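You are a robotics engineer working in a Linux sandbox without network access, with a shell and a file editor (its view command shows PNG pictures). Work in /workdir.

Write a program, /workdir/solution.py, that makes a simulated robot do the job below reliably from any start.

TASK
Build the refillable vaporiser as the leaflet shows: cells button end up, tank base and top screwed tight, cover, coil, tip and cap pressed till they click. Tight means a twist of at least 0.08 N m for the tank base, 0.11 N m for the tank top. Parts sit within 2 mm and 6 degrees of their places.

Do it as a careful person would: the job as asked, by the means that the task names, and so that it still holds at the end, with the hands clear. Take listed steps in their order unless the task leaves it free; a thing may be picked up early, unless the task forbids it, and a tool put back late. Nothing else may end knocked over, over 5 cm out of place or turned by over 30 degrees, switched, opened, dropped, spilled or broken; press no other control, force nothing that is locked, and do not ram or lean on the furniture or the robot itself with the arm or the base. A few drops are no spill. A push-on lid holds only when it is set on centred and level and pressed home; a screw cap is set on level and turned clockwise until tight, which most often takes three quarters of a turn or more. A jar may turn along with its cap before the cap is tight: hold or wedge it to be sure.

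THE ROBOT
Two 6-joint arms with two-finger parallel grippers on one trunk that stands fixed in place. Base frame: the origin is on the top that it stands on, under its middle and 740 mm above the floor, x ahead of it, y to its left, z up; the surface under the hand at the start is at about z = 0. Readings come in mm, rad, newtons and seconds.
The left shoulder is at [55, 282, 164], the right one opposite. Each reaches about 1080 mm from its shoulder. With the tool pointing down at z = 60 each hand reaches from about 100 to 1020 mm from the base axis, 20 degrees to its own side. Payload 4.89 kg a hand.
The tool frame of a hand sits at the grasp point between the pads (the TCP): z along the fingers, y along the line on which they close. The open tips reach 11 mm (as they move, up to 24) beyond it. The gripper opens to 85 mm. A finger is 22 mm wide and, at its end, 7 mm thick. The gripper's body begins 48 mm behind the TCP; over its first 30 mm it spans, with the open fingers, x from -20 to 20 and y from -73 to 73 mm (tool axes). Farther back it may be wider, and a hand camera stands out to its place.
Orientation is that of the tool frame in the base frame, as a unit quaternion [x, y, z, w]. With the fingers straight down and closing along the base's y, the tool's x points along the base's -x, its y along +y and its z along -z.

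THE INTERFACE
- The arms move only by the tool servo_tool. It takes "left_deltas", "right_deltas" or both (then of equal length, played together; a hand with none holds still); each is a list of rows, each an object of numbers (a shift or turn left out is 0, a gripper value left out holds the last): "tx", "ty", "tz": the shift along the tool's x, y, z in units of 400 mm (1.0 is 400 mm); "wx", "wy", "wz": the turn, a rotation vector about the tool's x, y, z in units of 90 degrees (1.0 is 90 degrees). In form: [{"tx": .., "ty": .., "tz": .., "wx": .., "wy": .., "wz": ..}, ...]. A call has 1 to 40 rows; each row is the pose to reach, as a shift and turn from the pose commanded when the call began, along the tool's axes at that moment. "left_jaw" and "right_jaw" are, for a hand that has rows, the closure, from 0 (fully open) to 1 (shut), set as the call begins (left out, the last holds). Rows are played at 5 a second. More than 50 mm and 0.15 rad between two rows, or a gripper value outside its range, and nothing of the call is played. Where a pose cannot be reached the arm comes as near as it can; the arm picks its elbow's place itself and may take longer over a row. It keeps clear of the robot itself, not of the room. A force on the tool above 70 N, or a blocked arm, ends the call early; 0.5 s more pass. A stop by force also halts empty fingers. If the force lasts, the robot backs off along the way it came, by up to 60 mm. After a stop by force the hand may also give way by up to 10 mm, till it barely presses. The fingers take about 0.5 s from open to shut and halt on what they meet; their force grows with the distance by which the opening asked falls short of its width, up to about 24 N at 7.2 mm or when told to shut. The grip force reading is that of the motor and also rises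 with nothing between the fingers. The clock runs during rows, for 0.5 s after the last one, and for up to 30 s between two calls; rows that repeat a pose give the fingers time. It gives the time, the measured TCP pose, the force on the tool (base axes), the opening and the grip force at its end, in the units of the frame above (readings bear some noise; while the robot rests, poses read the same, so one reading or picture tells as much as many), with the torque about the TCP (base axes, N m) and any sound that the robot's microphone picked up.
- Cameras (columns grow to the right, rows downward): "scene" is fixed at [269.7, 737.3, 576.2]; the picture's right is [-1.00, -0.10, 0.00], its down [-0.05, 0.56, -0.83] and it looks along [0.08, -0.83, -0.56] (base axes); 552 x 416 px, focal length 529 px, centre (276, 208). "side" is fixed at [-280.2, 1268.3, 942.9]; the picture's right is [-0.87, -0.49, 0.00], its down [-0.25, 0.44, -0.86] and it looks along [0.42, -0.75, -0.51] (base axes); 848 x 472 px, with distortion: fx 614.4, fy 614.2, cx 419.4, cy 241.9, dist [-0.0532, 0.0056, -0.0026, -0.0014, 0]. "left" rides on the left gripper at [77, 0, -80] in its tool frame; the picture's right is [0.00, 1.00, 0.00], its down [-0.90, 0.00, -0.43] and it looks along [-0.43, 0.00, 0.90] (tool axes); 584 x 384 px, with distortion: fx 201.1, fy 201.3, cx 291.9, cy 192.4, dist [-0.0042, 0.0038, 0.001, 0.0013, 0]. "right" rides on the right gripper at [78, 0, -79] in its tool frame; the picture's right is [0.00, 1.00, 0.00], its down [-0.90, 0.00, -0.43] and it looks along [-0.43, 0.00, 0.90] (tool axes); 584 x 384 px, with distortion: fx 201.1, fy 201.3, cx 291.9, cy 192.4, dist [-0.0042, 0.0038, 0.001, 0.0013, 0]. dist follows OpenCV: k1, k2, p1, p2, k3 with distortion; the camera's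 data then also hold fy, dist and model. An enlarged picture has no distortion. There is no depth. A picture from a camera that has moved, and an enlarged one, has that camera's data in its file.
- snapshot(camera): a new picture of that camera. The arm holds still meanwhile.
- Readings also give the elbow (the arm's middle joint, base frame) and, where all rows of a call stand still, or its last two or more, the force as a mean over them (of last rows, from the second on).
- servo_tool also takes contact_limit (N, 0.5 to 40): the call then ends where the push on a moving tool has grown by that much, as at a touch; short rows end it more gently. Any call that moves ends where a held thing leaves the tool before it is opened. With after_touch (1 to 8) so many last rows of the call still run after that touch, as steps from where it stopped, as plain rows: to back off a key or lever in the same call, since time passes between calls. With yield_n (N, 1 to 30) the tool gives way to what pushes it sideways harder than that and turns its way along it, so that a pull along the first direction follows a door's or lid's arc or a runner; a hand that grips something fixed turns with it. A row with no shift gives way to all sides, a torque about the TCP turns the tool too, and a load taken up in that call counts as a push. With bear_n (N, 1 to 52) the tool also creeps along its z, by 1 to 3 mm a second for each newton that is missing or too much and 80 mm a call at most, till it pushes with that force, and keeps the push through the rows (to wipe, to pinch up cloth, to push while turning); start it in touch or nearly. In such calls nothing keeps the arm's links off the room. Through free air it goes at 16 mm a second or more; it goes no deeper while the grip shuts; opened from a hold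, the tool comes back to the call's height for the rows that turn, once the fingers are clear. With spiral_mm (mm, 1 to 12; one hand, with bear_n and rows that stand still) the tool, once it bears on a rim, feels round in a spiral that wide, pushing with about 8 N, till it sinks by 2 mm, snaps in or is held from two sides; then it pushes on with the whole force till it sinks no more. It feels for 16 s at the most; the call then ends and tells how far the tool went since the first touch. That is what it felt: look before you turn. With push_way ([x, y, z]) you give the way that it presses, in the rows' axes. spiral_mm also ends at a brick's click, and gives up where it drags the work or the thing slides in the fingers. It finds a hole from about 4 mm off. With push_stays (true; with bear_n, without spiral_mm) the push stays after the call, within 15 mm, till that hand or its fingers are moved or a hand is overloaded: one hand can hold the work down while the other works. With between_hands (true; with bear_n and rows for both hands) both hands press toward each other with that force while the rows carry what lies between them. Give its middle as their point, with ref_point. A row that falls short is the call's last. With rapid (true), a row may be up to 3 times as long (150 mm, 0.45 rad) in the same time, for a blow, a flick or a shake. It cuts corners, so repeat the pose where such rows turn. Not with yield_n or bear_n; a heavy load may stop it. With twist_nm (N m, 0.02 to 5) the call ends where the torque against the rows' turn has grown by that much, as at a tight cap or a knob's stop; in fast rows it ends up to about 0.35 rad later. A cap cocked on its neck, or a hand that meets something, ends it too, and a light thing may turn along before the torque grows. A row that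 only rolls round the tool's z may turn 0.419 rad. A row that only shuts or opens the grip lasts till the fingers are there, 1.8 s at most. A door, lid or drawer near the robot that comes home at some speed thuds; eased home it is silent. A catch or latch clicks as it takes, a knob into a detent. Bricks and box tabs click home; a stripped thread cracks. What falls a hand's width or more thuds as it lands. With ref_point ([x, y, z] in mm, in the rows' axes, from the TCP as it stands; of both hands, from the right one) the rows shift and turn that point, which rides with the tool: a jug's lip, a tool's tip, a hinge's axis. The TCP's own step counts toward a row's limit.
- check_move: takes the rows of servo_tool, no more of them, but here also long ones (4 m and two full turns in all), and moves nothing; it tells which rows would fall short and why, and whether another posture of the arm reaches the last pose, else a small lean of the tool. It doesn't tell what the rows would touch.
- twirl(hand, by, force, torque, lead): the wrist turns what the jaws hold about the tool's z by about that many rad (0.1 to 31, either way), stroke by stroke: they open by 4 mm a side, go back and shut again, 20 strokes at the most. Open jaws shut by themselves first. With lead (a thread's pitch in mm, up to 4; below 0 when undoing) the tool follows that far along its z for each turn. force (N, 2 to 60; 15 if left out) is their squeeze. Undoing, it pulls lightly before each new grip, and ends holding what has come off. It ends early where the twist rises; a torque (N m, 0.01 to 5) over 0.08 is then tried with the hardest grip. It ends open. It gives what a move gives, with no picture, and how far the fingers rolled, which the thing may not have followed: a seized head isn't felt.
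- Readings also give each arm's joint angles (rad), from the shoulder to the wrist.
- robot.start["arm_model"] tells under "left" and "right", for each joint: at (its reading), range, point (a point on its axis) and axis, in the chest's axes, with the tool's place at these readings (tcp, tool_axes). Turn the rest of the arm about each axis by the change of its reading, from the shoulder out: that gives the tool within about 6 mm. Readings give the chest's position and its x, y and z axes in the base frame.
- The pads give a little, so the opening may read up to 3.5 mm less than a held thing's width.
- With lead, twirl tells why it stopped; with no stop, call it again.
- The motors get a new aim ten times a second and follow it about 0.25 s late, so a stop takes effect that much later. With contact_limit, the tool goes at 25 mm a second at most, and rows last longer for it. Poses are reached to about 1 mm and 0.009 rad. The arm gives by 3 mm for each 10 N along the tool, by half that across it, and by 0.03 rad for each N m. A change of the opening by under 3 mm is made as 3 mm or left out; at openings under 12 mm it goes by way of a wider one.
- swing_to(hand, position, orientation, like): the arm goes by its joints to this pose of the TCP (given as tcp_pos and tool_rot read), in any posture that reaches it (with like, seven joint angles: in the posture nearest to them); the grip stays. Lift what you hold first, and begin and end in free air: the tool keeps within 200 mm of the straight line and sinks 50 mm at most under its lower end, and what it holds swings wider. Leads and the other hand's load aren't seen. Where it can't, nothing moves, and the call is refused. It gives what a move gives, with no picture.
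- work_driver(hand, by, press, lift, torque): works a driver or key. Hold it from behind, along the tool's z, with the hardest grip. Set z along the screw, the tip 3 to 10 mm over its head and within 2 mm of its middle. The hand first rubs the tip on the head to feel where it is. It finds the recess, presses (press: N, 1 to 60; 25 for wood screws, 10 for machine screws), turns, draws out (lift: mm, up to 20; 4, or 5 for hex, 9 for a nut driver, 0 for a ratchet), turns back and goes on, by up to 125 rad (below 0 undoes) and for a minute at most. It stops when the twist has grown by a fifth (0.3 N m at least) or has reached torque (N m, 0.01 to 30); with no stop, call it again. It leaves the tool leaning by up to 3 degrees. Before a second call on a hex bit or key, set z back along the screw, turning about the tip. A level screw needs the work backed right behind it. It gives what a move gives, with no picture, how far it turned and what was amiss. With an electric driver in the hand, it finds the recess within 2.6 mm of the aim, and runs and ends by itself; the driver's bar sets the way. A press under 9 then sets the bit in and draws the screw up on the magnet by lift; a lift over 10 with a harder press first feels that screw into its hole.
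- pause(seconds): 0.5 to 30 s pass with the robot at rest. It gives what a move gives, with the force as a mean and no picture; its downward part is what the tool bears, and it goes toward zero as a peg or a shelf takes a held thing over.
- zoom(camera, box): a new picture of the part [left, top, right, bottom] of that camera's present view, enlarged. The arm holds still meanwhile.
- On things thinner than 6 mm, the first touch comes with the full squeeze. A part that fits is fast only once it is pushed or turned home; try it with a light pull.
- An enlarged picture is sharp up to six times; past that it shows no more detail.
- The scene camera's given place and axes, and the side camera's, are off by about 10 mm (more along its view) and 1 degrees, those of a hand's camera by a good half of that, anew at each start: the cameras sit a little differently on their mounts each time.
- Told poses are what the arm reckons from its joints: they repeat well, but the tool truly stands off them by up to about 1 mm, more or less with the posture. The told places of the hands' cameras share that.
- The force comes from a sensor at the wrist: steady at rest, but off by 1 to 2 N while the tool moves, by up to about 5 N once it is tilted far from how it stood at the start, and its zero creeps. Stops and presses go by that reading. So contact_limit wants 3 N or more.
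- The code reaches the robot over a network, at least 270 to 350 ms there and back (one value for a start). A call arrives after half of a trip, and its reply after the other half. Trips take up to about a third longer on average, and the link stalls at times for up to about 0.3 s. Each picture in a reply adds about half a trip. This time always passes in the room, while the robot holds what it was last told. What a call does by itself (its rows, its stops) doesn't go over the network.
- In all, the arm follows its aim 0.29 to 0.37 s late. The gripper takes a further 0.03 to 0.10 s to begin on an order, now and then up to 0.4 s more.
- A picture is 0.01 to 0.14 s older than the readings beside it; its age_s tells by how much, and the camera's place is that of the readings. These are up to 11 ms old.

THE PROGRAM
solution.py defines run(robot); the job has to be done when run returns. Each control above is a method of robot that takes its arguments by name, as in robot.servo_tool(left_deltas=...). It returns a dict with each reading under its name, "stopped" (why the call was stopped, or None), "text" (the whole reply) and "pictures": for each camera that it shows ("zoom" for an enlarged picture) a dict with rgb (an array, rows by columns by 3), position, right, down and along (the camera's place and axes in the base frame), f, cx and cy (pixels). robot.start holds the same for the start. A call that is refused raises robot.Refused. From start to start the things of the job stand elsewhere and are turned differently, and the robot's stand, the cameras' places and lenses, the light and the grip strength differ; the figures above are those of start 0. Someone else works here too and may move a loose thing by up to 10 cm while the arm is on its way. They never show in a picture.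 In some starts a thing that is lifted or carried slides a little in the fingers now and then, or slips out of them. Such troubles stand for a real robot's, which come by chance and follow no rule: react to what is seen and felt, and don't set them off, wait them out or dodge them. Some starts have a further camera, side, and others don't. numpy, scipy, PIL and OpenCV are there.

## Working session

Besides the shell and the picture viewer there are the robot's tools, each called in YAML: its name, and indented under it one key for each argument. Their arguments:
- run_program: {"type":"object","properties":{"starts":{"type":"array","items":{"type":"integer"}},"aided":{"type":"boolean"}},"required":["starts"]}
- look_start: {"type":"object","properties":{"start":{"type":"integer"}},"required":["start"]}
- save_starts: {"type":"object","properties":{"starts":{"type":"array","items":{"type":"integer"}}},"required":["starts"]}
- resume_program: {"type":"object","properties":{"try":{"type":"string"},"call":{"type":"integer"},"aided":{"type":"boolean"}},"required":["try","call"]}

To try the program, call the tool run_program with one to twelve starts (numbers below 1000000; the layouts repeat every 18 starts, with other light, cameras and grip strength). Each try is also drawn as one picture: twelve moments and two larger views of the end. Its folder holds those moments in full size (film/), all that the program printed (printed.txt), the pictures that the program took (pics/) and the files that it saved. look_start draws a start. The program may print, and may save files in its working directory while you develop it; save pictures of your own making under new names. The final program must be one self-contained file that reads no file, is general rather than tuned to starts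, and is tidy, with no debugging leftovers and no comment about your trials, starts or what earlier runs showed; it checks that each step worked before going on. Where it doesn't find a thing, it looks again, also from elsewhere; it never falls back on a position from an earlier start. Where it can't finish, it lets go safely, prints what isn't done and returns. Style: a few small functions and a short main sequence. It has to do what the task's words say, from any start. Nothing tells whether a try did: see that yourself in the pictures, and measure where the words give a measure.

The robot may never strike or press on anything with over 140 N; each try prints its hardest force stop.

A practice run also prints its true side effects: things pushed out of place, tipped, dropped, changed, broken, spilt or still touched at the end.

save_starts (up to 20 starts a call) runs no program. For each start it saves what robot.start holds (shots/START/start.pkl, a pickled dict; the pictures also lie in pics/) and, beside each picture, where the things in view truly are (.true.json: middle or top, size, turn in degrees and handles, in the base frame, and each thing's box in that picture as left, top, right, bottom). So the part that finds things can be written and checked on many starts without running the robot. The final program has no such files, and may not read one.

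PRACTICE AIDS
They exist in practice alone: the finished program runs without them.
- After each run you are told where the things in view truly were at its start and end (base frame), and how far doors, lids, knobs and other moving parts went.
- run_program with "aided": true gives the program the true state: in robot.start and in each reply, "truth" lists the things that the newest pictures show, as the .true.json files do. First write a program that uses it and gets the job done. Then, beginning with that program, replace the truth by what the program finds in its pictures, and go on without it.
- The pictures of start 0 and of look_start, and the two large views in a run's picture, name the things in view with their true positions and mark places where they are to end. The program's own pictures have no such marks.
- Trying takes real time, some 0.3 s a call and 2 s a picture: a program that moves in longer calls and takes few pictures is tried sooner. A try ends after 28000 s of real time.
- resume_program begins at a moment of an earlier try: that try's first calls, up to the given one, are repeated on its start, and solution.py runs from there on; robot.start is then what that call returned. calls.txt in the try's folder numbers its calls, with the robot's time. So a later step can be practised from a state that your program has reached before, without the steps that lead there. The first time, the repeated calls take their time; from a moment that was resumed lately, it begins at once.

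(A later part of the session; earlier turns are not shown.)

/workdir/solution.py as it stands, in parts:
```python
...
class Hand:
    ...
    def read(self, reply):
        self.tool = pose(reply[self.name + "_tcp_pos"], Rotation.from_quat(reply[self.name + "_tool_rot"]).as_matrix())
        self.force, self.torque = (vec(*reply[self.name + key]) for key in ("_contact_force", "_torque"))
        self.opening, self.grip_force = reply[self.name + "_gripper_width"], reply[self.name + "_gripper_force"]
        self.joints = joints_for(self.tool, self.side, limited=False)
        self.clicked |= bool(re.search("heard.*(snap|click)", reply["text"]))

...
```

```bash
cd /workdir; cat src/50_motion.py src/60_planning.py
```

```text
# -------------------------------------------------------------------- motion

GIVE = 0.3      # mm by which the arm gives along the tool for each newton
BOARD_SLOPE = 0.51
PARKED = vec(1.6, -0.05, 0.6, 3.1, np.pi / 2, 0)      # stretched upward, out of the other arm's way
ASIDE = vec(0, -0.35, 1.0, 0.65, np.pi / 2, 0)
MOST_STEPS = 16


class Bench:
    """What the arms have to keep clear of."""

    def __init__(self, parts):
        self.front_edge, self.back_wall, self.right_wall = -60.0, 630.0, -530.0
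        self.rows = np.arange(-800.0, 1000.0, 4.0)
        self.board_edge = np.full(len(self.rows), 380.0)     # for each row, where a leaning leaflet begins
        self.clutter = np.zeros((0, 3))
        self.level = 80.0       # till the bench is charted, anything may stand this high anywhere
        self.parts = parts      # the body, and the parts that are still loose
        self.tint = None        # of the bench top in the hand's pictures
        self.surveys = 0
        self.tree = None

    def rebuild(self, without=()):
        clouds = [carry(part.place, part.skin) for part in self.parts if part.place is not None and part not in without]
        self.tree = cKDTree(np.vstack([self.clutter, vec(0, 0, 0)] + clouds))

    def holds(self, spots):
        x, y = spots[..., 0], spots[..., 1]
        back = np.minimum(self.back_wall, np.interp(y, self.rows, self.board_edge))
        return (x > self.front_edge) & (x < back - 6) & (y > self.right_wall)

    def gap(self, spheres):
        """For each row of spheres, the least gap to the room and to the things on the bench, up to 40 mm."""
        x, y, z, r = np.moveaxis(spheres, -1, 0)
        gap = np.minimum(y - self.right_wall, self.back_wall - x)
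        edge = ndimage.minimum_filter1d(self.board_edge, 3)
        for aside in (0, -15, 15, -40, 40, -70, 70):
            ahead = np.interp(y + aside, self.rows, edge) - x
            board = np.maximum(0.89 * ahead + 0.45 * z, z - 270)
            gap = np.minimum(gap, np.hypot(np.maximum(board, 0), aside) + np.minimum(board, 0) * (aside == 0))
        low = z - r < 220
        gap[low] = np.minimum(gap[low], self.tree.query(spheres[low][:, :3], distance_upper_bound=120)[0])
        return np.minimum((gap - r).min(-1), 40)


class Hand:
    """An arm with its gripper and camera."""

    def __init__(self, robot, name, bench):
        self.robot, self.name, self.bench, self.side = robot, name, bench, 1 if name == "left" else -1
        self.mount, self.other = NOMINAL_MOUNT, None
        self.grasp = None                   # how it holds a part, while it does
        self.clicked = self.tuned = self.troubled = False
        self.lens = robot.start["pictures"][name]
        self.read(robot.start)
        self.aim = self.tool                # the pose last commanded, from which rows count

    def read(self, reply):
        self.tool = pose(reply[self.name + "_tcp_pos"], Rotation.from_quat(reply[self.name + "_tool_rot"]).as_matrix())
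        self.force, self.torque = (vec(*reply[self.name + key]) for key in ("_contact_force", "_torque"))
        self.opening, self.grip_force = reply[self.name + "_gripper_width"], reply[self.name + "_gripper_force"]
        self.joints = joints_for(self.tool, self.side, limited=False)
        self.clicked |= bool(re.search("heard.*(snap|click)", reply["text"]))

    def rows(self, poses):
        steps = [inv(self.aim) @ T for T in poses]
        return [dict(zip(("tx", "ty", "tz", "wx", "wy", "wz"),
                         np.r_[S[:3, 3] / 400, rotation_vector(S[:3, :3]) / (np.pi / 2)].tolist())) for S in steps]

    def servo(self, poses, opening=None, **options):
        """Plays the poses, one a row. Returns the last reply."""
        if opening is not None:
            options[self.name + "_jaw"] = float(np.clip(1 - opening / 85, 0, 1))
        for first in range(0, len(poses), 40):
            batch = poses[first:first + 40]
            reply = self.robot.servo_tool(**{self.name + "_deltas": self.rows(batch)}, **options)
            self.read(reply)
            if reply["stopped"]:
                self.aim = self.tool
                break
            if "bear_n" in options:
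                push = np.clip(self.force[2], 0, options["bear_n"])
                self.aim = self.tool @ pose((min(push / 3, 1) + GIVE * push) * Z)
                break
            off = norm(self.tool[:3, 3] - batch[-1][:3, 3])
            self.aim = between(batch[-1], self.tool, off / 3.5 + 1e-9)[0] if off < 2.5 else self.tool
        return reply

    def line(self, goal, step=30, **options):
        return self.servo(between(self.aim, goal, step) + [goal], **options)

    def rise(self, height):
        self.line(shifted(self.tool, height * Z), 15)

    def relax(self):
        self.line(self.tool)

    def roll(self, angle, step, **options):
        """Turns about the axis of what it holds, else about its own; clockwise from above where the angle is positive."""
        count = int(abs(angle) / step) + 1
        turns = [angle * min(k / count, 1) for k in range(1, count + 3)]
        pivot, axis = (0 * Z, Z) if self.grasp is None else (self.grasp.hold[:3, 3], -self.grasp.hold[:3, 2])
        return self.servo([self.aim @ turned(np.eye(4), by * axis, pivot) for by in turns], **options)

    def jaws(self, opening):
        return self.servo([self.aim] * 2, opening)

    def pause(self, seconds=0.5):
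        self.read(self.robot.pause(seconds=seconds))

    def zoom(self, corner, share):
        """An enlarged picture of a share of the camera's view, from a corner given in shares too."""
        box = np.r_[corner, corner + share] * np.tile(np.shape(self.lens["rgb"])[1::-1], 2)
        return View(self.robot.zoom(camera=self.name, box=box.tolist())["pictures"]["zoom"], self)

    def picture(self, points, margin):
        """An enlarged picture that holds the points, with a margin."""
        seen = carry(inv(self.tool @ self.mount), points)
        pixels = np.vstack([self.lens["f"] * (seen[:, :2] + side * margin) / np.maximum(seen[:, 2:], 1) for side in (-1, 1)])
        shares = (pixels + (self.lens["cx"], self.lens["cy"])) / np.shape(self.lens["rgb"])[1::-1]
        share = np.clip(np.ptp(shares, axis=0).max(), 1 / 6, 1)
        return self.zoom(np.clip((shares.min(0) + shares.max(0) - share) / 2, 0, 1 - share), share)

    def spheres(self):
        arm, tools = arm_spheres(self.joints, self.side)
        hand = np.vstack([hand_spheres(self.opening), pad_spheres(self.opening)])
        return np.hstack([arm, spheres_at(tools, hand)])[0]

    def gaps(self, joints, opening, load=None, touching=False):
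        """For rows of joint angles, the least gap to anything. Pads and load may be touching the bench top."""
        arm, tools = arm_spheres(joints, self.side)
        hand, tips = spheres_at(tools, hand_spheres(opening)), pad_spheres(opening)
        if load is not None:
            tips = np.vstack([tips, np.c_[load, np.full(len(load), 2.0)]])
        tips = spheres_at(tools, tips)
        moving = np.hstack([arm[:, 4:] + (0, 0, 0, 4), hand])
        everything = np.hstack([moving, tips])
        lowest = moving if touching else everything
        fixed = np.vstack([MAST, self.other.spheres()]) + (0, 0, 0, 6)
        return np.min([self.bench.gap(everything), (lowest[..., 2] - lowest[..., 3]).min(1) + 5 - self.bench.level,
                       gap_between(np.hstack([arm[:, 1:3], moving, tips[:, ::7]]), fixed),
                       gap_between(np.hstack([arm[:, 22:], hand, tips[:, ::7]]), arm[:, :10]) - 5,
                       gap_between(hand[:, :1], arm[:, 14:25])], 0)

    def room(self, poses, opening, load=None):
        """The least gap at each of the tool's poses; far below zero where the arm doesn't reach."""
        joints = [joints_for(T, self.side) for T in poses]
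        reached = np.array([j is not None for j in joints])
        gaps = np.full(len(poses), -999.0)
        if reached.any():
            gaps[reached] = self.gaps(vec(*[j for j in joints if j is not None]), opening, load, touching=True)
        return gaps

    def load(self):
        return np.zeros((0, 3)) if self.grasp is None else self.grasp.part.outposts(self.grasp.hold)

    def route(self, goal, opening):
        """Joint angles that lead to the goal through free air, or None."""
        def gaps(way):
            return self.gaps(way, opening, self.load())

        def lifted(joints, height):
            tool = arm_spheres(joints, self.side)[1][0]
            low = carry(tool, np.vstack([pad_spheres(opening)[:, :3], self.load()]))[:, 2].min()
            higher = joints_for(shifted(tool, max(height - low, 0) * Z), self.side)
            return joints if higher is None else higher

        def rated(stops):
            stops = [self.joints, *stops, goal]
            way = np.vstack([np.linspace(a, b, int(abs(b - a).max() / 0.025) + 2)[1:] for a, b in zip(stops, stops[1:])])
            needed = np.minimum(min(12, last, max(first, 3)), first + 0.4 * np.arange(len(way))) - 1.5
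            if (gaps(way[::6]) < needed[::6]).any() or ((found := gaps(way)) < needed).any():
                return np.inf, way
            return len(way) + np.maximum(25 - found, 0).sum(), way
        first, last = gaps(vec(self.joints, goal))
        near = norm((arm_spheres(goal, self.side)[1][0] - self.tool)[:2, 3]) < 115
        headroom = max(95, self.bench.parts[0].height + 15)
        chance = np.random.default_rng(0)
        plain = [[]] * int(near) + [[lifted(self.joints, z), lifted(goal, z)] for z in headroom + vec(0, 40, 90, 160)]
        detours = ([lifted(self.joints, z), np.clip((self.joints + goal) / 2 + chance.normal(0, .4, 6), JOINT_LOW, JOINT_HIGH),
                    lifted(goal, z)] for z in chance.uniform(headroom, 330, 300))
        for ways in (plain, itertools.islice(detours, 30), detours) if last >= 0 else ():
            cost, way = min(map(rated, ways), key=lambda pair: pair[0])
            if cost < np.inf:
                return way
        return None

    def swing(self, joints, opening=None):
        """Goes through free air to the joint angles, setting the jaws on the way."""
        self.bench.rebuild()
        way = None if joints is None else self.route(joints, max(self.opening, opening or 0))
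        if way is None:
            raise Setback(f"the {self.name} arm finds no free way")
        dense, poses = arm_spheres(way, self.side)[1], [self.aim]
        for k, (T, after) in enumerate(zip(dense, dense[1:])):
            step = inv(poses[-1]) @ after
            longest = 25 if k < 4 or k > len(dense) - 6 else 45
            if norm(step[:3, 3]) > longest or norm(rotation_vector(step[:3, :3])) > 0.135:
                poses += between(poses[-1], T, 48, 0.145)
        reply = self.servo(poses[1:] + between(poses[-1], dense[-1], 48, 0.145) + [dense[-1]], opening)
        if reply["stopped"] or norm(self.tool[:3, 3] - dense[-1][:3, 3]) > 6:
            raise Setback(f"the {self.name} arm fell short: {reply['stopped']}")

    def travel(self, goal, opening=None):
        self.swing(joints_for(goal, self.side), opening)

    def viewpoint(self, point, axes, distance, slant=0.0):
        """The tool's pose for a look at a point, along a line that slants from the tool's z toward the fingers."""
        return pose(point - axes @ (self.mount[:3, 3] + distance * turn(-slant * Y) @ Z), axes)


# ------------------------------------------------------------------ planning

PITCHES = vec(-70, -55, -40, -20, 0, 20, 35) * DEG
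LEEWAY = 12         # by how much the jaws open wider than a part


@dataclass
class Grasp:
    """A way to take a part."""
    part: Part
    tool: np.ndarray            # the tool's pose where it takes the part
    width: float
    pitch: float = 0            # of the tool, where it sets the part down
    gain: float = 0             # by how much the part stands more upright then
    for_building: bool = False
    hold: np.ndarray = None     # the part's pose in the tool's frame
    bias: np.ndarray = None     # from the hold as the camera makes it out to the true one

    def __post_init__(self):
        self.hold = inv(self.tool) @ self.part.place
        self.opening = self.width + LEEWAY


def raised_over(T, opening, height):
    """The tool's pose, raised till the pads clear a height."""
    return shifted(T, max(height + 18 - carry(T, pad_spheres(opening)[:, :3])[:, 2].min(), 20) * Z)


def room_to_descend(hand, poses, opening, height, load=None):
    """For each of the tool's poses, the least gap on the way down to it from over a height."""
    ways = [(T, (T + (above := raised_over(T, opening, height))) / 2, above) for T in poses]
    return hand.room([T for way in ways for T in way], opening, load).reshape(-1, 3).min(1)


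def handiness(hand, poses, gaps):
    """Rates poses by their room, and a little by how near they are to the arm's posture."""
    moves = [abs(joints_for(T, hand.side, limited=False) - hand.joints).max() for T in poses]
    return np.minimum(gaps, 18) + 0.1 * gaps - vec(*moves)


def upright_grasp(hand, part, least):
    """The best way to take a part as it is built in, or None."""
    poses = [part.place @ pose(part.gripped_at(), heading(yaw)) for yaw in circle(24 if part.round else 2)]
    poses = [T for T in poses if T[2, 2] < -.9 and abs(T[2, 1]) < .1]
    if poses:
        gaps = room_to_descend(hand, poses, part.width + LEEWAY, part.top())
        if gaps.max() >= least:
            best = poses[np.argmax(handiness(hand, poses, gaps) - 99 * (gaps < least))]
            return Grasp(part, best, part.width, for_building=True)
    return None


def sides(part):
    """The headings and widths at which the jaws can close on a part as it rests."""
    axes, widths = part.place[:3, :3].T, np.ptp(part.skin, axis=0)
    faces = [(yaw_of(axes[k]) + np.pi / 2 + half, widths[k]) for k in range(2 * part.round, 3) for half in circle(2)
             if abs(axes[k, 2]) < .1 and widths[k] < 70]
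    flanks = circle(16) if abs(axes[2, 2]) > .99 else yaw_of(axes[2]) + circle(2)
    return faces + [(yaw, widths[0]) for yaw in flanks if part.round]


def firmest_hold(part, width, taken, left):
    """The pose in the fingers at which the pads cover most of a part's girth, and yet stay off the bench
    where it is taken and where it is left. These two are the tool's axes there."""
    axes, tip = taken.T @ part.place[:3, :3], fingertip(width)
    girth = part.girth() @ axes.T
    places = vec(*itertools.product(range(-30, 31), [0], range(-35, 35))) + tip * Z - axes @ part.middle
    points = places[:, None] + girth
    covered = ramp(np.minimum(10.5 - abs(points[..., 0]), tip - points[..., 2]), 0, 2.5) * (points[..., 2] > tip - 25)
    corners = vec((-8, 0, tip - 4), (8, 0, tip - 4))
    heights = np.min([(corners @ R[2]).min() - 3 - places @ R[2] - (part.skin @ (R[2] @ axes)).min() for R in (taken, left)], 0)
    lever = norm(places + axes @ part.middle - (tip - 6) * Z, axis=1)
    firmness = np.minimum(covered.sum(1), 14) + 0.5 * np.minimum(heights, 3) - 0.1 * lever - 99 * (heights < .8)
    hold = pose(places[firmness.argmax()], axes)
    free = gap_between(hand_spheres(width)[:4], np.c_[part.outposts(hold), np.zeros(40)]) > 0
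    return hold if free and heights[firmness.argmax()] >= .8 and covered[firmness.argmax()].sum() > .3 * min(len(girth), 12) else None


def shifting_grasps(hand, part, least):
    """Ways to take a part and set it down as upright as can be, best first."""
    options = []
    for (yaw, width), pitch in itertools.product(sides(part), PITCHES):
        ahead, aside, up = turn(-yaw * Z) @ part.place[:3, 2]
        lean = np.arctan2(ahead, up) if abs(aside) < .5 else 2.0
        goals = {lean} if abs(aside) > .5 else {lean, 0} if abs(lean) < 2.5 else {lean, np.pi / 2, -np.pi / 2}
        for goal in goals:
            last = pitch + (lean - goal + np.pi) % (2 * np.pi) - np.pi
            if PITCHES[0] - .02 < last < PITCHES[-1] + .02:
                options.append((yaw, width, pitch, last, abs(lean) - abs(goal)))
    found = []
    for yaw, width, pitch, last, gain in options:
        if (hold := firmest_hold(part, width, heading(yaw, pitch), heading(yaw, last))) is not None:
            T = part.place @ inv(hold)
            if (gap := room_to_descend(hand, [T], width + LEEWAY, part.top())[0]) >= least:
                found.append((min(gap, 12) + 30 * gain - 6 * max(abs(pitch), abs(last)), Grasp(part, T, width, last, gain)))
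    return [grasp for _, grasp in sorted(found, key=lambda pair: -pair[0])]


def free_spots(bench, part):
    """Places in the middle of the bench with room round them, best first."""
    spots = grid(20)
    spots = spots[bench.holds(spots + 90 * X) & (spots[..., 0] > 130) & (abs(spots[..., 1] - 60) < 270)]
    room = np.minimum(bench.tree.query(spots + 5 * Z)[0], distance_to(bench.parts[:1], spots) - 40 * (part is not bench.parts[0]))
    merit = np.minimum(room, 75 + part.size) - 0.08 * norm(spots - (280, 80, 0), axis=1)
    return spots[np.argsort(-merit)[:40]]


def leads_on(hand, part, place, least):
    """Whether the work could go on with the part at this place."""
    if part is hand.bench.parts[0]:
        return workable(hand, place, least)
    moved = copy.copy(part)
    moved.place = place
    if place[2, 2] > .9:
        return upright_grasp(hand, moved, least) is not None
    return any(grasp.gain > .3 for grasp in shifting_grasps(hand, moved, least))


def landing(hand, grasp):
    """The tool's pose in which to set a part down on a free spot, or None."""
    part, hold = grasp.part, grasp.hold
    for least, spot in itertools.product((10, 4), free_spots(hand.bench, part)):
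        poses = [part.resting(spot, heading(yaw, grasp.pitch) @ hold[:3, :3]) @ inv(hold) for yaw in circle(16)]
        gaps = room_to_descend(hand, poses, grasp.opening, 2 * part.size, part.outposts(hold))
        for k in np.argsort(-handiness(hand, poses, gaps)):
            if gaps[k] >= least and leads_on(hand, part, poses[k] @ hold, least):
                return poses[k]
    return None


def choose_grasp(hand, part):
    """The way to take a part: for building it in if there is room, else for shifting it first."""
    hand.bench.rebuild([part])
    for least in (4, 1, -3):
        if part is not hand.bench.parts[0] and (grasp := upright_grasp(hand, part, least)):
            return grasp
        for grasp in shifting_grasps(hand, part, least)[:6]:
            if landing(hand, grasp) is not None:
                return grasp
    part.place = None
    raise Setback(f"there is no way to take the {part.name}")


def seat_poses(body_place, part, yaws):
    return [body_place @ pose(part.seat + part.gripped_at(), heading(yaw)) for yaw in yaws]


def seat_room(hand, poses):
    """For poses of the tool at a seat, the least gap there and where the camera looks down on that seat."""
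    lookouts = [hand.viewpoint(T[:3, 3], T[:3, :3], LOOKING_DISTANCE) for T in poses]
    return np.minimum(hand.room(poses, 45), hand.room(lookouts, 45))


def free_roll(hand, T):
    """The range of turns about its own z, from this pose, through which the tool is free."""
    turns = np.arange(-60, 61) * 0.1
    joints = joints_for(T, hand.side, limited=False) - hand.side * turns[:, None] * np.eye(6)[5]
    blocked = turns[(abs(joints[:, 5]) > JOINT_HIGH[5] - .1) | (hand.gaps(joints, 45, touching=True) < 6)]
    return blocked[blocked < 0].max(initial=-6) + .1, blocked[blocked > 0].min(initial=6) - .1


def workable(hand, body_place, least):
    """Whether the hand can build all the remaining parts into a body that stands there."""
    for part in hand.bench.parts[1:]:
        poses = seat_poses(body_place, part, circle(part.headings))
        gaps = seat_room(hand, poses)
        if gaps.max() < least or part.twist and np.ptp(free_roll(hand, poses[gaps.argmax()])) < 2:
            return False
    return True


def seat_pose(hand, body, part):
    """The tool's best pose for bringing a part to its seat; for a screw, at the start of a long free turn."""
    hand.bench.rebuild([body, part])
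    poses = seat_poses(body.place, part, circle(part.headings))
    gaps = seat_room(hand, poses)
    merit = handiness(hand, poses, gaps)
    for k in np.flatnonzero((gaps > 6) & (part.twist > 0)):
        merit[k] += 8 * min(free_roll(hand, poses[k])[1], 4)
    return poses[merit.argmax()]


def lookouts(hand, point, wanted_yaw):
    """Two poses from which to measure what lies at a point: as straight from above as there is room for, and from aslant."""
    ways = vec(*itertools.product(wanted_yaw + circle(24), vec(0, -25, 20, -45, 35) * DEG, (0, .25, .5)))
    poses = [hand.viewpoint(point, heading(yaw, pitch), LOOKING_DISTANCE, slant) for yaw, pitch, slant in ways]
    rays = unit(vec(*[(T @ hand.mount)[:3, 3] for T in poses]) - point)
    sightlines = np.dstack([point + rays[:, None] * np.linspace(45, 180, 8)[:, None], np.full((len(rays), 8), 8.0)])
    unseen = np.minimum(hand.bench.gap(sightlines), gap_between(sightlines, np.vstack([MAST, hand.other.spheres()]))) < 0
    gaps = hand.room(poses, LOOKING_OPENING)
    merit = np.minimum(gaps, 14) - 999 * (gaps < 4) - 60 * unseen - 10 * abs(ways[:, 1])
    first = np.argmax(merit - 60 * np.arccos(rays[:, 2]) + 4 * np.cos(ways[:, 0] - wanted_yaw))
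    apart = np.arccos(np.clip(rays @ rays[first], -1, 1))
    second = np.argmax(merit - 60 * abs(apart - .5) - 20 * np.arccos(rays[:, 2]) + 6 * np.cos(ways[:, 0] - ways[first, 0]))
    if gaps[first] < 4:
        raise Setback(f"the {hand.name} hand finds no place to look from")
    return poses[first], poses[second]
```

```bash
cd /workdir; cat src/70_looking.py src/80_skills.py src/90_main.py
```

```text
# ------------------------------------------------------------- looking about

STATIONS = [(330, 370, -60, -10), (400, 240, -90, 0), (260, 150, -90, -20), (200, -10, 0, -20), (350, -210, 50, -20),
            (400, -220, -175, 0), (310, -70, -175, -20)]        # x, y, yaw and pitch of the tool over the bench
SEARCH_ORDER = ("body", "first cell", "second cell", "seal ring", "air ring", "dust cap", "coil", "drip tip", "cover",
                "tank top", "tank base", "tube")                # the most striking first


def survey(hand):
    """Pictures of the whole bench, each time from a little elsewhere."""
    chance, views = np.random.default_rng(hand.bench.surveys), []
    for x, y, yaw, pitch in STATIONS + chance.uniform(-1, 1, (len(STATIONS), 4)) * (35, 35, 25, 0) * (hand.bench.surveys > 0):
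        try:
            hand.travel(pose((x, y, 250), heading(yaw * DEG, pitch * DEG)), 85)
        except Setback:
            continue
        views += [hand.zoom(vec(*corner), .5) for corner in itertools.product((0, .5), repeat=2)]
    hand.bench.surveys += 1
    if len(views) < 12:
        raise Setback("too little of the bench can be seen")
    return views


def tune_camera(hand, views, ring):
    """Calibrates the hand's camera on a ring, which it looks at from all round."""
    hand.bench.tint = table_tint(views)
    chart_room(hand.bench, views)
    spots = likely_spots(hand.bench, views, ring, ring.colour)[:4]
    if not len(spots):
        raise Setback(f"the {ring.name} is not to be seen")
    spot = max(spots, key=lambda spot: sum(identify([view], ring, [spot], 20)[0][1] for view in views))
    spot, chosen, close = carry(calibrate(hand, views, ring, spot)[0], ring.middle), [], []
    for pitch, slant, distance in ((0, 0, LOOKING_DISTANCE), (0, .5, LOOKING_DISTANCE), (0, 0, 320), (.35, .45, 230)):
        poses = [hand.viewpoint(spot, heading(yaw, pitch), distance, slant) for yaw in circle(18)]
        free = [T for T, gap in zip(poses, hand.room(poses, 85)) if gap > 15]
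        chosen += free[len(chosen) // 3::len(free) // 3 + 1][:3]
    for T in sorted(chosen, key=lambda T: joints_for(T, hand.side)[5]):
        hand.travel(T)
        close.append(hand.picture(spot[None], 50))
    if calibrate(hand, views + close, ring, spot)[1] < 7:
        raise Setback("the pictures don't agree on how the camera sits")
    hand.tuned = True
    return close


def find_parts(hand):
    """Looks the whole bench over for the body and the loose parts, and charts everything else."""
    bench = hand.bench
    loose = sorted((part for part in bench.parts if not part.laid), key=lambda part: SEARCH_ORDER.index(part.name))
    bench.level = max(80, bench.parts[0].height + 10)
    views = survey(hand)
    close = [] if hand.tuned else tune_camera(hand, views, next(part for part in loose if part.colour == "orange"))
    chart_room(bench, views)
    for part in bench.parts:
        part.place = None
    for part in loose:
        signs = {"red": 3, "dark": 3} if part is bench.parts[0] else {part.colour: 16}
        spots = np.vstack([likely_spots(bench, views, part, colour)[:count] for colour, count in signs.items()])
        T, rating = identify(views, part, spots, 8 + part.size / 2)[0]
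        part.place = T if rating > .06 else None
    chart_clutter(bench, views + close)
    bench.level = 0


def measure(views, part, point):
    """The pose of a part that close views show near a point, or None."""
    found = [(0, None)]
    for T, rating in identify(views, part, [point], 13)[:4]:
        if rating > .05:
            free_turn = .1 * (not part.round or T[2, 2] ** 2 < .99)
            fitted, borne = fit(views, part, T, vec(3, 3, 1.5, 0, 0, free_turn))
            found.append((borne ** 2 * rating, shifted(fitted, (T - fitted)[2, 3] * Z)))
    trust, T = max(found, key=lambda pair: pair[0])
    return T if trust > .015 else None


def inspect(hand, part, yaw):
    """Measures from close by where a part is and how it rests."""
    hand.bench.rebuild([part])
    point, views = carry(part.place, part.middle), []
    for T in lookouts(hand, carry(part.place, part.middle * (1 + (part.height > 70))), yaw):
        hand.travel(T, LOOKING_OPENING)
        views.append(hand.picture(point[None], part.size + 14))
    part.place = measure(views, part, point)
    if part.place is None:
        part.mistaken.append(point)
        raise Setback(f"the {part.name} is not where it was seen")


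def still_there(hand, part):
    """Whether a new picture shows a part where it was measured."""
    view = hand.picture(part.outposts(part.place), 12)
    is_body = part is hand.bench.parts[0]
    T, rating = search([view], part, part.place, 8, by_colour=not is_body)
    return rating > (.3 if is_body else .05) and norm((T - part.place)[:3, 3]) < 3


def sight_seat(hand, body, part):
    """Measures the body's top from over a part's seat. Returns the tool's pose at that seat."""
    seat = seat_pose(hand, body, part)
    top = carry(body.place, vec(*part.seat[:2], body.height))
    hand.travel(hand.viewpoint(top, seat[:3, :3], LOOKING_DISTANCE), None if hand.grasp else LOOKING_OPENING)
    view = hand.picture(carry(body.place, vec((-30, 0, 70), (STACK, 0, body.height))), 25)
    T = search([view], body, body.place, 5, .06, by_colour=False)[0]
    T = fit([view], body, T, vec(3, 3, 0, 0, 0, .05), lowest=55)[0]
    T, borne = fit([view], body, T, vec(2, 2, 0, 0, 0, .002), lowest=body.height - 22)
    if borne < .45:
        body.place = None
        raise Setback("the body is not where it was")
    seat, body.place = T @ inv(body.place) @ seat, T
    return seat


def sight_hold(hand, part, hold):
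    """How a part near the given pose in the tool's frame seems to sit there."""
    T = hand.tool @ hold
    view = hand.picture(part.outposts(T), 10)
    leeway, plane = vec(1, 1, 1.5, 0, .05, 0), hand.tool[:3, [2, 0]].T
    near, far = (fit([view], part, guess, leeway, hand.tool) for guess in (T, search([view], part, T, 7, .15, False, plane)[0]))
    return inv(hand.tool) @ (far[0] if far[1] > 1.2 * near[1] else near[0])


# ------------------------------------------------------------------ handling

def holding(hand, width):
    return hand.grip_force > .8 and width - 7 < hand.opening < width + 2.5


def take(hand, grasp):
    part = grasp.part
    above = raised_over(grasp.tool, grasp.opening, part.top())
    hand.travel(above, grasp.opening)
    in_place = still_there(hand, part)
    if in_place:
        hand.line(grasp.tool, 6, contact_limit=5)
        in_place = still_there(hand, part)
    hold, part.place = inv(hand.tool) @ part.place, None
    if not in_place:
        raise Setback(f"the {part.name} has moved")
    if norm((hold - grasp.hold)[:3, 3]) > 3:
        raise Setback(f"the fingers met something on their way to the {part.name}")
    seeming = sight_hold(hand, part, hold)
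    hand.jaws(grasp.width - part.squeeze)
    if not holding(hand, grasp.width):
        hand.jaws(grasp.opening)
        raise Setback(f"the fingers missed the {part.name}")
    grasp.bias = inv(seeming) @ hold
    grasp.hold = shifted(hold, (grasp.hold - hold)[1, 3] * Y)
    hand.grasp = grasp
    hand.line(above, 10)


def check_hold(hand):
    """Takes up how the held part has slid in the fingers, and returns by how much."""
    grasp = hand.grasp
    if not holding(hand, grasp.width):
        raise Setback(f"the {grasp.part.name} has slipped out")
    hold = sight_hold(hand, grasp.part, grasp.hold @ inv(grasp.bias)) @ grasp.bias
    hold = shifted(hold, (grasp.hold - hold)[1, 3] * Y)
    slide = norm(grasp.part.outposts(hold) - grasp.part.outposts(grasp.hold), axis=1).max()
    if slide > 1.2:
        grasp.hold = hold
    return slide


def let_go(hand):
    hand.jaws(hand.grasp.opening)
    hand.grasp = None


def put_down(hand):
    """Sets the held part on a free spot of the bench."""
    grasp, part = hand.grasp, hand.grasp.part
    hand.bench.rebuild()
    if (goal := landing(hand, grasp)) is None:
        raise Setback(f"there is no room to set the {part.name} down")
    hand.travel(shifted(goal, 30 * Z))
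    check_hold(hand)
    goal = shifted(goal, -part.outposts(goal @ grasp.hold)[:, 2].min() * Z)
    hand.line(shifted(goal, 7 * Z), 4, contact_limit=4)["stopped"] or hand.line(shifted(goal, -6 * Z), 1, contact_limit=3)
    T = hand.tool @ grasp.hold
    part.place = part.resting(carry(T, part.middle), T[:3, :3])
    let_go(hand)
    hand.line(raised_over(hand.tool, grasp.opening, part.top()), 10)


def slip_in(hand, part, goal, offsets):
    """Lowers the held part toward its seat, at one offset after the other till it enters."""
    def excess():
        return hand.tool[2, 3] - goal[2, 3]
    for offset in offsets:
        aside = goal @ pose((*offset, 0))
        hand.line(shifted(aside, excess() * Z))
        if not hand.line(shifted(aside, -3.5 * Z), 2.5, contact_limit=4)["stopped"]:
            return False
        if excess() > 2:
            hand.servo([hand.aim] * 8, bear_n=6)
            hand.relax()
        if not holding(hand, part.width):
            return False
        if excess() < part.slack:
            return True
        hand.rise(3)
    return False


def lay(hand, body, part, seat):
    """Brings the held part onto its seat."""
    ring = [(np.cos(a), np.sin(a)) for a in circle(6)]
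    headroom = (body.height - part.seat[2] + 14) * Z
    for offsets in (vec((0, 0), *ring) * 1.1, vec((0, 0), *ring)[:, ::-1] * 2):
        hand.travel(shifted(seat, headroom))
        if not still_there(hand, body):
            body.measured = False
            raise Setback("the body has moved")
        if check_hold(hand) > 4:
            raise Setback(f"the {part.name} has slid in the fingers")
        hold = hand.grasp.hold
        axes = seat[:3, :3] @ turn(np.cross(Z, hold[:3, 2]))
        hand.clicked = False
        if slip_in(hand, part, pose(carry(body.place, part.seat) - axes @ hold[:3, 3], axes), offsets):
            part.laid = True
            return
        hand.line(shifted(seat, headroom), 10)
        seat = sight_seat(hand, body, part)
    raise Setback(f"the {part.name} doesn't go onto its seat")


def tamp(hand, body, part):
    """Presses a part home with the fingertips, till it clicks if it is one that does."""
    home = pose(carry(body.place, part.seat + (part.height + fingertip(part.tamp)) * Z), hand.aim[:3, :3])
    hand.line(shifted(home, (part.slack + 8) * Z), 15)
    hand.jaws(part.tamp)
    for aside in (0, 1.2, -1.2):
        hand.line(shifted(home, (part.slack + 6) * Z) @ pose(aside * Y))
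        part.laid = bool(hand.line(shifted(home, -4 * Z) @ pose(aside * Y), 2, contact_limit=4)["stopped"])
        for force in ((12, 20, 30, 40, 50) if part.clicks else (7,)) * part.laid:
            hand.servo([hand.aim] * 8, bear_n=force)
            if hand.clicked:
                break
        hand.relax()
        is_home = hand.tool[2, 3] - home[2, 3] < 2 and (hand.clicked or not part.clicks)
        if is_home or not part.laid:
            break
        hand.rise(4)
    hand.rise(35)
    if not (is_home and part.laid):
        raise Setback(f"the {part.name} is not {'home' if part.laid else 'on its seat'}")


def grip_again(hand, part):
    hand.jaws(part.width - part.squeeze)
    if not holding(hand, part.width):
        hand.jaws(part.width + LEEWAY)
        part.laid = False
        raise Setback(f"the {part.name} is not on its seat")


def tighten(hand, part):
    """Turns on in small steps, bearing down so that the body stays. Returns whether the twist was reached."""
    hand.pause()
    idle = hand.torque[2]
    grip_again(hand, part)
    for step in range(12):
        hand.roll(.07, .1, bear_n=13 + step)
        if tight := hand.torque[2] - idle > part.twist:
            break
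    hand.relax()
    hand.jaws(part.width + LEEWAY)
    return tight


def screw(hand, body, part):
    """Screws a part down, stroke by stroke, and tightens it."""
    hand.bench.rebuild([body, part])
    for _ in range(18):
        back, ahead = free_roll(hand, hand.tool)
        if hand.grasp is None:
            hand.roll(back, .4)
            ahead -= back
            grip_again(hand, part)
        firm = hand.roll(ahead, .2 if hand.grasp is None else .14, bear_n=9, twist_nm=.07)["stopped"]
        hand.relax()
        hand.jaws(part.width + LEEWAY)
        if hand.grasp is not None:
            hand.line(hand.tool @ hand.grasp.hold @ pose(part.gripped_at(), hand.grasp.hold[:3, :3].T))
            hand.grasp = None
        if firm:
            back, ahead = free_roll(hand, hand.tool)
            hand.roll(min(max(ahead - 1, back), 0), .4)
            if tighten(hand, part):
                break
    else:
        raise Setback(f"the {part.name} doesn't get tight")
    excess = hand.tool[2, 3] - (part.seat + part.gripped_at())[2]
    hand.line(raised_over(hand.tool, hand.opening, part.seat[2] + part.height), 10)
    if excess > 2:
        raise Setback(f"the {part.name} binds before it is down")


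def fasten(hand, body, part):
    """Makes a part fast that lies on its seat, and counts it to the body from then on."""
    if hand.grasp is None:
        seat = sight_seat(hand, body, part)
        hand.travel(raised_over(seat, part.width + LEEWAY, part.seat[2] + part.height + part.slack), part.width + LEEWAY)
        if part.twist:
            hand.line(shifted(seat, Z), 4, contact_limit=4)
    elif not part.twist:
        let_go(hand)
    if part.twist:
        screw(hand, body, part)
    else:
        tamp(hand, body, part)
    body.absorb(part)
    hand.bench.parts.remove(part)
    body.measured = not part.twist


# ------------------------------------------------------------- the sequence

def fetch(hand, part):
    """Takes a part. Returns whether it is held as it is built in; if not, it has been set down in a better way."""
    inspect(hand, part, yaw_of(-choose_grasp(hand, part).tool[:3, 0]))
    grasp = choose_grasp(hand, part)
    take(hand, grasp)
    if not grasp.for_building:
        put_down(hand)
    return grasp.for_building


def advance(hand, body, part):
    """Takes the next step toward having a part built in."""
    hand.bench.rebuild([body])
    if body.place is None or part.place is None and not part.laid:
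        find_parts(hand)
        body.measured = False
    elif not body.measured:
        inspect(hand, body, yaw_of(body.place[:3, 0]))
        body.measured = True
    elif part.laid:
        fasten(hand, body, part)
    elif not workable(hand, body.place, 7):
        body.measured = False
        fetch(hand, body)
    else:
        seat = sight_seat(hand, body, part)
        if fetch(hand, part):
            lay(hand, body, part, seat)
            fasten(hand, body, part)


def recover(hand):
    """Gets the hand empty and clear after a setback."""
    if hand.grasp is not None and (hand.grasp.part.laid or not holding(hand, hand.grasp.width)):
        let_go(hand)
    if hand.tool[2, 3] < 220 and joints_for(shifted(hand.tool, 40 * Z), hand.side) is not None:
        hand.rise(40)
    if hand.grasp is not None:
        put_down(hand)


def build_in(hand, body, part):
    """Returns whether the part is in and fast."""
    for _ in range(MOST_STEPS):
        try:
            if hand.troubled:
                recover(hand)
            hand.troubled = False
            advance(hand, body, part)
        except (Setback, hand.robot.Refused) as setback:
            print(f"Setback: {setback}")
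            hand.troubled = True
        if part not in hand.bench.parts:
            return True
    return False


def make_room(hand):
    """Lifts both hands, and stretches the other arm upward."""
    for each in (hand, hand.other):
        each.line(shifted(each.tool, max(360 - each.tool[2, 3], 0) * Z))
    if hand.other.route(PARKED, 85) is None:
        hand.swing(ASIDE)
    hand.other.swing(PARKED)


def run(robot):
    body, *parts = make_kit()
    bench = Bench([body, *parts])
    hand, other = Hand(robot, "left", bench), Hand(robot, "right", bench)
    hand.other, other.other = other, hand
    bench.rebuild()
    make_room(hand)
    for part in parts:
        if not build_in(hand, body, part):
            break
    recover(hand)
    print("Not done: " + ", ".join(part.name for part in bench.parts[1:]) if bench.parts[1:] else "The vaporiser is built.")
```

```bash
cd /workdir; cat dev/tail.py; cat dev/build.sh dev/show.sh; cat dev/ks.py; ls runs; dev/build.sh; python -c "import ast;ast.parse(open('solution.py').read())"; sed -n 1,80p dev/lib.py
```

```text
# ======================= dev logging
import pickle, time, functools, traceback
np.set_printoptions(precision=2, suppress=True, linewidth=200)
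LOG = open('log.txt', 'w'); META = []; KEPT = [0]; STATE = {}
def log(*a): print(*a, file=LOG, flush=True)
_print = print
def print(*a, **k):
    _print(*a, **k)
    if 'file' not in k: log('PRINT', *a)
def keep(name, view, items=()):
    im = view.rgb[:, :, ::-1].copy()
    for pieces, T in items:
        for q in view.trace(pieces, inv(view.camera) @ T)[1]:
            x, y = np.round(q).astype(int)
            if 0 <= x < im.shape[1] and 0 <= y < im.shape[0]: im[y, x] = (255, 0, 255)
    cv2.imwrite(f'k{KEPT[0]:03d}_{name}_{view.n}.jpg'.replace(' ', '_'), im, [1, 90]); KEPT[0] += 1
    return KEPT[0] - 1
def extra(reply):
    return ' | '.join(l for l in reply['text'].split('\n') if not re.match(r'^(t:|left_|right_|chest|head pan|(left|right) joints allow|truth)', l))
class Logged:
    def __init__(s, robot): s.r = robot; s.start = robot.start; s.Refused = robot.Refused; s.n = 0; s.truth = {}; s.h = 'left'; s.note(robot.start)
    def note(s, r):
        for t in r.get('truth') or []: s.truth.setdefault(t['name'], []).append((s.n, t))
    def __getattr__(s, name):
        def call(**k):
            try: r = getattr(s.r, name)(**k)
            except s.Refused as e: log('   REFUSED', name, e); raise
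            s.n += 1; s.note(r)
            if name in ('zoom', 'snapshot'): return r
            h = k.get('hand') or ('left' if 'left_deltas' in k else 'right' if 'right_deltas' in k else s.h); s.h = h
            opts = ' '.join(f"{a.split('_')[-1] if a.endswith('jaw') else a.split('_')[0]}={85 * (1 - b) if a.endswith('jaw') else b:.3g}" for a, b in k.items() if not a.endswith('deltas') and not isinstance(b, str))
            f = lambda v: ' '.join(f'{x:g}' for x in v)
            log(f"   #{s.n} t{r['t']:.0f} {h[0]}{len(k.get(h + '_deltas', []))} {opts} p {f(r[h + '_tcp_pos'])} F {f(r[h + '_contact_force'])} Tz {r[h + '_torque'][2]} w {r[h + '_gripper_width']} {r[h + '_gripper_force']} {re.sub(r'[(].*?[)]: |the force on the tool |; the commanded pose[^|]*', '', extra(r))[:110]}")
            return r
        return call
_vi = View.__init__
def _view_init(s, picture, hand):
    _vi(s, picture, hand); s.n = hand.robot.n
    META.append(dict(n=s.n, f=s.focal, cx=s.centre[0] + .5, cy=s.centre[1] + .5, tool=s.tool, opening=s.opening, joints=hand.joints, other=hand.other.joints))
View.__init__ = _view_init
def brief(T): return 'None' if T is None else f"{T[:3, 3].round(1)} yaw {np.degrees(yaw_of(T[:3, 0])):.1f} z{T[:3, 2].round(3).tolist()}"
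TN = {'body': 'vaporiser body', 'first cell': 'battery cell', 'second cell': 'battery cell', 'cover': 'cell cover', 'coil': 'heating coil', 'tube': 'tank tube'}
def versus(part, T):
    seen = STATE['robot'].truth.get(TN.get(part.name, part.name))
    if not seen or T is None: return ''
    c = carry(T, part.middle if part.name != 'body' else 38 * Z); n = seen[-1][0]
    t = min((t for m, t in seen if m == n), key=lambda t: norm(vec(*t['centre']) - c))
    return f"(vs truth@{n} {(c - t['centre']).round(1)} tilt {t.get('tilt')} yaw {t.get('yaw')})"
def wrap(name, after=None):
    f = globals()[name]
    @functools.wraps(f)
    def g(*a, **k):
        STATE['in'] = STATE.get('in', []) + [name]; t0 = time.process_time()
        if after is None: log(name.upper(), *[x.name for x in a if isinstance(x, Part)], f'cpu {t0:.0f}')
        try: r = f(*a, **k)
        finally: STATE['in'] = STATE['in'][:-1]
        if after: after(r, *a, **k)
        return r
    globals()[name] = g
def _identify(r, views, part, spots, reach):
    if STATE['in'][-1] in ('measure', 'find_parts'): log(f'  identify {part.name} {r[0][1]:.2f}', brief(r[0][0]), versus(part, r[0][0])); META.append(dict(identify=STATE['in'][-1], part=part.name, built=len(part.pieces), views=[v.n for v in views], spots=spots, result=r[0], truth=STATE['robot'].truth.get(TN.get(part.name, part.name), [])[-2:]))
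def _fit(r, views, part, guess, leeway, *a, **k):
    where = STATE['in'][-1]
    if where == 'measure': STATE.setdefault('fits', []).append(r)
    elif where != 'calibrate':
        ks = [keep(where + '_' + part.name, v, [(part.pieces, r[0])]) for v in views]
        d = r[0] @ pose(part.middle) - guess @ pose(part.middle)
        if where == 'sight_hold': d = inv(views[0].tool) @ d
        log(f'  fit k{ks} {where} {part.name} borne {r[1]:.2f} moved {d[:3, 3].round(2)} {np.degrees(norm(rotation_vector(r[0][:3, :3] @ guess[:3, :3].T))):.1f}deg ->', brief(r[0]), versus(part, r[0]))
        META.append(dict(fit=where, part=part.name, built=len(part.pieces), views=[v.n for v in views], guess=guess, result=r[0], borne=r[1], mount=views[0].hand.mount))
def _measure(T, views, part, point):
    fits = STATE.pop('fits', []); ks = [keep('inspect_' + part.name, v, [(part.pieces, T)] * (T is not None)) for v in views]
    log(f'  measure k{ks} {part.name}', ' '.join(f'{np.degrees(np.arccos(np.clip(S[2, 2], -1, 1))):.0f}:{b:.2f}' for S, b in fits), brief(T), versus(part, T))
wrap('measure', _measure); wrap('identify', _identify); wrap('fit', _fit)
wrap('search', lambda r, views, part, *a, **k: STATE['in'][-1] != 'identify' and log(f"  search {STATE['in'][-1]} {part.name} {r[1]:.2f} off {(r[0] - a[0])[:3, 3].round(1)} n {views[0].n}"))
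wrap('calibrate', lambda r, hand, *a: log('  calibrate', brief(r[0]), r[1], 'mount', hand.mount[:3, 3]))
wrap('check_hold', lambda r, hand: log(f'  slide {r:.1f}'))
wrap('choose_grasp', lambda g, *a: log(f'  grasp building={g.for_building} pitch {np.degrees(np.arcsin(-g.tool[2, 0])):.0f}>{g.pitch / DEG:.0f} w {g.width:.1f} at {g.tool[:3, 3].round(1)} yaw {np.degrees(yaw_of(g.tool[:3, 1])) - 90:.0f}'))
for name in DEV_WRAPPED: wrap(name)
_run = run
def run(robot):
    STATE['robot'] = robot = Logged(robot)
    try: _run(robot)
    except Exception: log(traceback.format_exc()); raise
    finally: pickle.dump(META, open('meta.pkl', 'wb')); log('END cpu', time.process_time())
#!/bin/bash
# dev/build.sh [final]
cd /workdir
if [ "$1" = final ]; then cat src/*.py > solution.py; else
(cat src/*.py; echo; echo "DEV_WRAPPED = [n for n in 'find_parts tune_camera inspect sight_seat still_there sight_hold take put_down lay slip_in tamp screw tighten fasten recover make_room'.split() if n in globals()]"; cat dev/tail.py) > solution.py; fi
python -c "import ast;ast.parse(open('solution.py').read())" && wc -l solution.py
#!/bin/bash
# dev/show.sh RUN FROM TO : condensed log between call numbers
awk -v a=$2 -v b=$3 '{ if (match($0,/^   #[0-9]+/)) n=substr($1,2)+0; if (n>=a && n<=b) print }' $(ls -d /workdir/runs/$1* | head -1)/log.txt | grep -v -E '^(SIGHT_HOLD|CHECK_HOLD|SIGHT_SEAT|FASTEN|LAY)|^STILL' | sed -E 's/\(left hand\).*asked.*//; s/ cpu [0-9]+//; s/ z\[0.0, 0.0, 1.0\]//; s/ +/ /g' | cut -c1-190
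import sys,glob,cv2
sys.path.insert(0,'/workdir/dev')
from sheet import sheet
d=sys.argv[1]; out=sys.argv[2]; cols=int(sys.argv[3]); scale=float(sys.argv[4]); ids=sys.argv[5:]
fs=[]
for i in ids:
    if '-' in i:
        a,b=map(int,i.split('-')); r=range(a,b+1)
    else: r=[int(i)]
    for k in r: fs+=sorted(glob.glob(f'{d}/k{k:03d}_*.jpg'))
sheet([cv2.imread(f) for f in fs],[f.split('/')[-1][1:-4] for f in fs],out,cols,scale)
002_start0
003_start0
004_start0
005_start15
005_start3
006_start2
007_start2
008_start2
009_start2
010_start2
011_start2
012_start2
013_start2
014_start2
015_start2
016_start2
017_start2
018_start18
018_start25
019_start18
019_start19
019_start20
019_start21
019_start22
019_start23
019_start24
019_start25
019_start26
020_start27
020_start28
020_start29
020_start30
020_start31
020_start32
020_start33
020_start34
020_start35
021_start2
022_start0
022_start1
022_start11
022_start9
1627 solution.py
import glob,pickle,sys
exec(''.join(open(f).read() for f in sorted(glob.glob('/workdir/src/*.py'))))
np.set_printoptions(precision=2, suppress=True, linewidth=200)
class FakeHand:
    def __init__(s,d): s.tool,s.mount,s.opening,s.name=d['tool'],d['mount'],d['opening'],d['hand']
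def load(run):
    P=pickle.load(open(f'/workdir/runs/{run}/pics.pkl','rb')); V={}
    for k,d in P.items():
        v=View(d,FakeHand(d)); v.items=d.get('items'); v.key=k; V[int(k.split('_')[0])]=v
    return V
def overlay(view,items,scale=2):
    im=cv2.resize(view.rgb[:,:,::-1],None,fx=scale,fy=scale,interpolation=cv2.INTER_CUBIC)
    for pieces,T in items:
        for q in view.trace(pieces,inv(view.camera)@T)[1]:
            cv2.circle(im,tuple(np.round((q+.5)*scale-.5).astype(int).tolist()),1,(255,0,255),-1)
    return im
def profile(views,T,rmax,z0,z1,res=.1):
    """edge energy of circles (r,z) about T's axis: geometric mean over views"""
    rs=np.arange(0,rmax,res); zs=np.arange(z0,z1,res); a=circle(90); out=[]
    for v in views:
        m=np.zeros((len(zs),len(rs)))
        for i,z in enumerate(zs):
            P=np.stack([rs[:,None]*np.cos(a),rs[:,None]*np.sin(a),np.full((len(rs),len(a)),z)],-1)
            px=v.project(carry(T,P)); n=unit(np.roll(px,-1,1)-np.roll(px,1,1))[...,::-1]*(1,-1)
            g=norm(v.colours(px+n*.7,1.0)-v.colours(px-n*.7,1.0),axis=-1); t=norm(v.colours(px+n[...,::-1]*(.7,-.7),1.0)-v.colours(px-n[...,::-1]*(.7,-.7),1.0),axis=-1)
            m[i]=(np.maximum(g-2*t,0)/(g+4)*v.shows(px)).mean(1)
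        out.append(m)
    m=np.mean(out,0)
    pk=(m==ndimage.maximum_filter(m,7))&(m>.08)
    L=sorted([(round(zs[i],1),round(rs[j],1),round(m[i,j],2)) for i,j in zip(*np.nonzero(pk)) if rs[j]>1.5],key=lambda t:-t[2])[:24]
    return m,sorted(L)
class R0:
    start={'text':'','pictures':{n:dict(rgb=np.zeros((384,584,3)),f=201.1,cx=292,cy=192) for n in('left','right')}}
for n in('left','right'):
    R0.start.update({n+'_tcp_pos':[400,0,300],n+'_tool_rot':[0,1,0,0],n+'_contact_force':[0,0,0],n+'_torque':[0,0,0],n+'_gripper_width':85,n+'_gripper_force':0})
def fake():
    b=Bench(make_kit()); b.rebuild(); L,R=Hand(R0,'left',b),Hand(R0,'right',b); L.other,R.other=R,L; L.joints=ASIDE; R.joints=PARKED; return b,L,R
import json
RUNS=sorted(glob.glob('/workdir/runs/019_*')+glob.glob('/workdir/runs/020_*'))
def dataset(k):
    b,L,R=fake(); R.joints=ASIDE; run=RUNS[k]; P=pickle.load(open(run+'/pics.pkl','rb')); out={}
    for key,d in P.items():
        L.tool=d['tool']; L.opening=d['opening']; L.joints=joints_for(L.tool,1,False)
        v=View(d,L); v.key=key; out.setdefault(key.split('_')[1].split()[0],[]).append(v)
    T={}
    for t in json.load(open(run+'/truth.json')):
        if not any(norm(vec(*t['centre'])-u['centre'])<4 for u in T.get(t['name'],[])): T.setdefault(t['name'],[]).append(t)
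    return b,L,R,out,T
TRUTH_NAME = {'body': 'vaporiser body', 'first cell': 'battery cell', 'second cell': 'battery cell', 'cover': 'cell cover', 'coil': 'heating coil', 'tube': 'tank tube'}
def truth_of(T,p): return T[TRUTH_NAME.get(p.name,p.name)][-1 if p.name=='second cell' else 0]
def scene(k):
    b,L,R=fake(); d=pickle.load(open(f'/workdir/dev/scene{k}.pkl','rb')); b.parts=make_kit(); vars(b).update(d['bench']); b.level=0; L.mount=d['mount']
    for p in b.parts: p.place=d['places'][p.name]
    return b,L,R
def loadrun(name):
    d=glob.glob(f'/workdir/runs/{name}*')[0]; M=pickle.load(open(d+'/meta.pkl','rb')); b,L,R=fake(); V={}
    fits=[m for m in M if 'fit' in m]; L.mount=fits[0]['mount'] if fits else NOMINAL_MOUNT
    files=sorted(glob.glob(d+'/pics/*_zoom.png'),key=lambda f:int(f.split('/')[-1].split('_')[0]))
    class Lazy(dict):
        def __missing__(s,n):
            m=metas[n]; L.tool,L.opening,L.joints,R.joints=m['tool'],m['opening'],m['joints'],m['other']
            v=View(dict(m,rgb=cv2.imread(files[V.ns.index(n)])[:,:,::-1]),L); v.n=n; s[n]=v; return v
    metas={m['n']:m for m in M if 'n' in m}; V=Lazy(); V.ns=sorted(metas)
    assert len(files)==len(V.ns),(len(files),len(V.ns))
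    b.tint=table_tint([V[n] for n in V.ns[:20]])
    return b,L,V,fits
def built(upto):
    body,*parts=make_kit()
    for p in parts[:upto]: body.absorb(p)
    return body
def part_named(n): return next(p for p in make_kit() if p.name==n)
```

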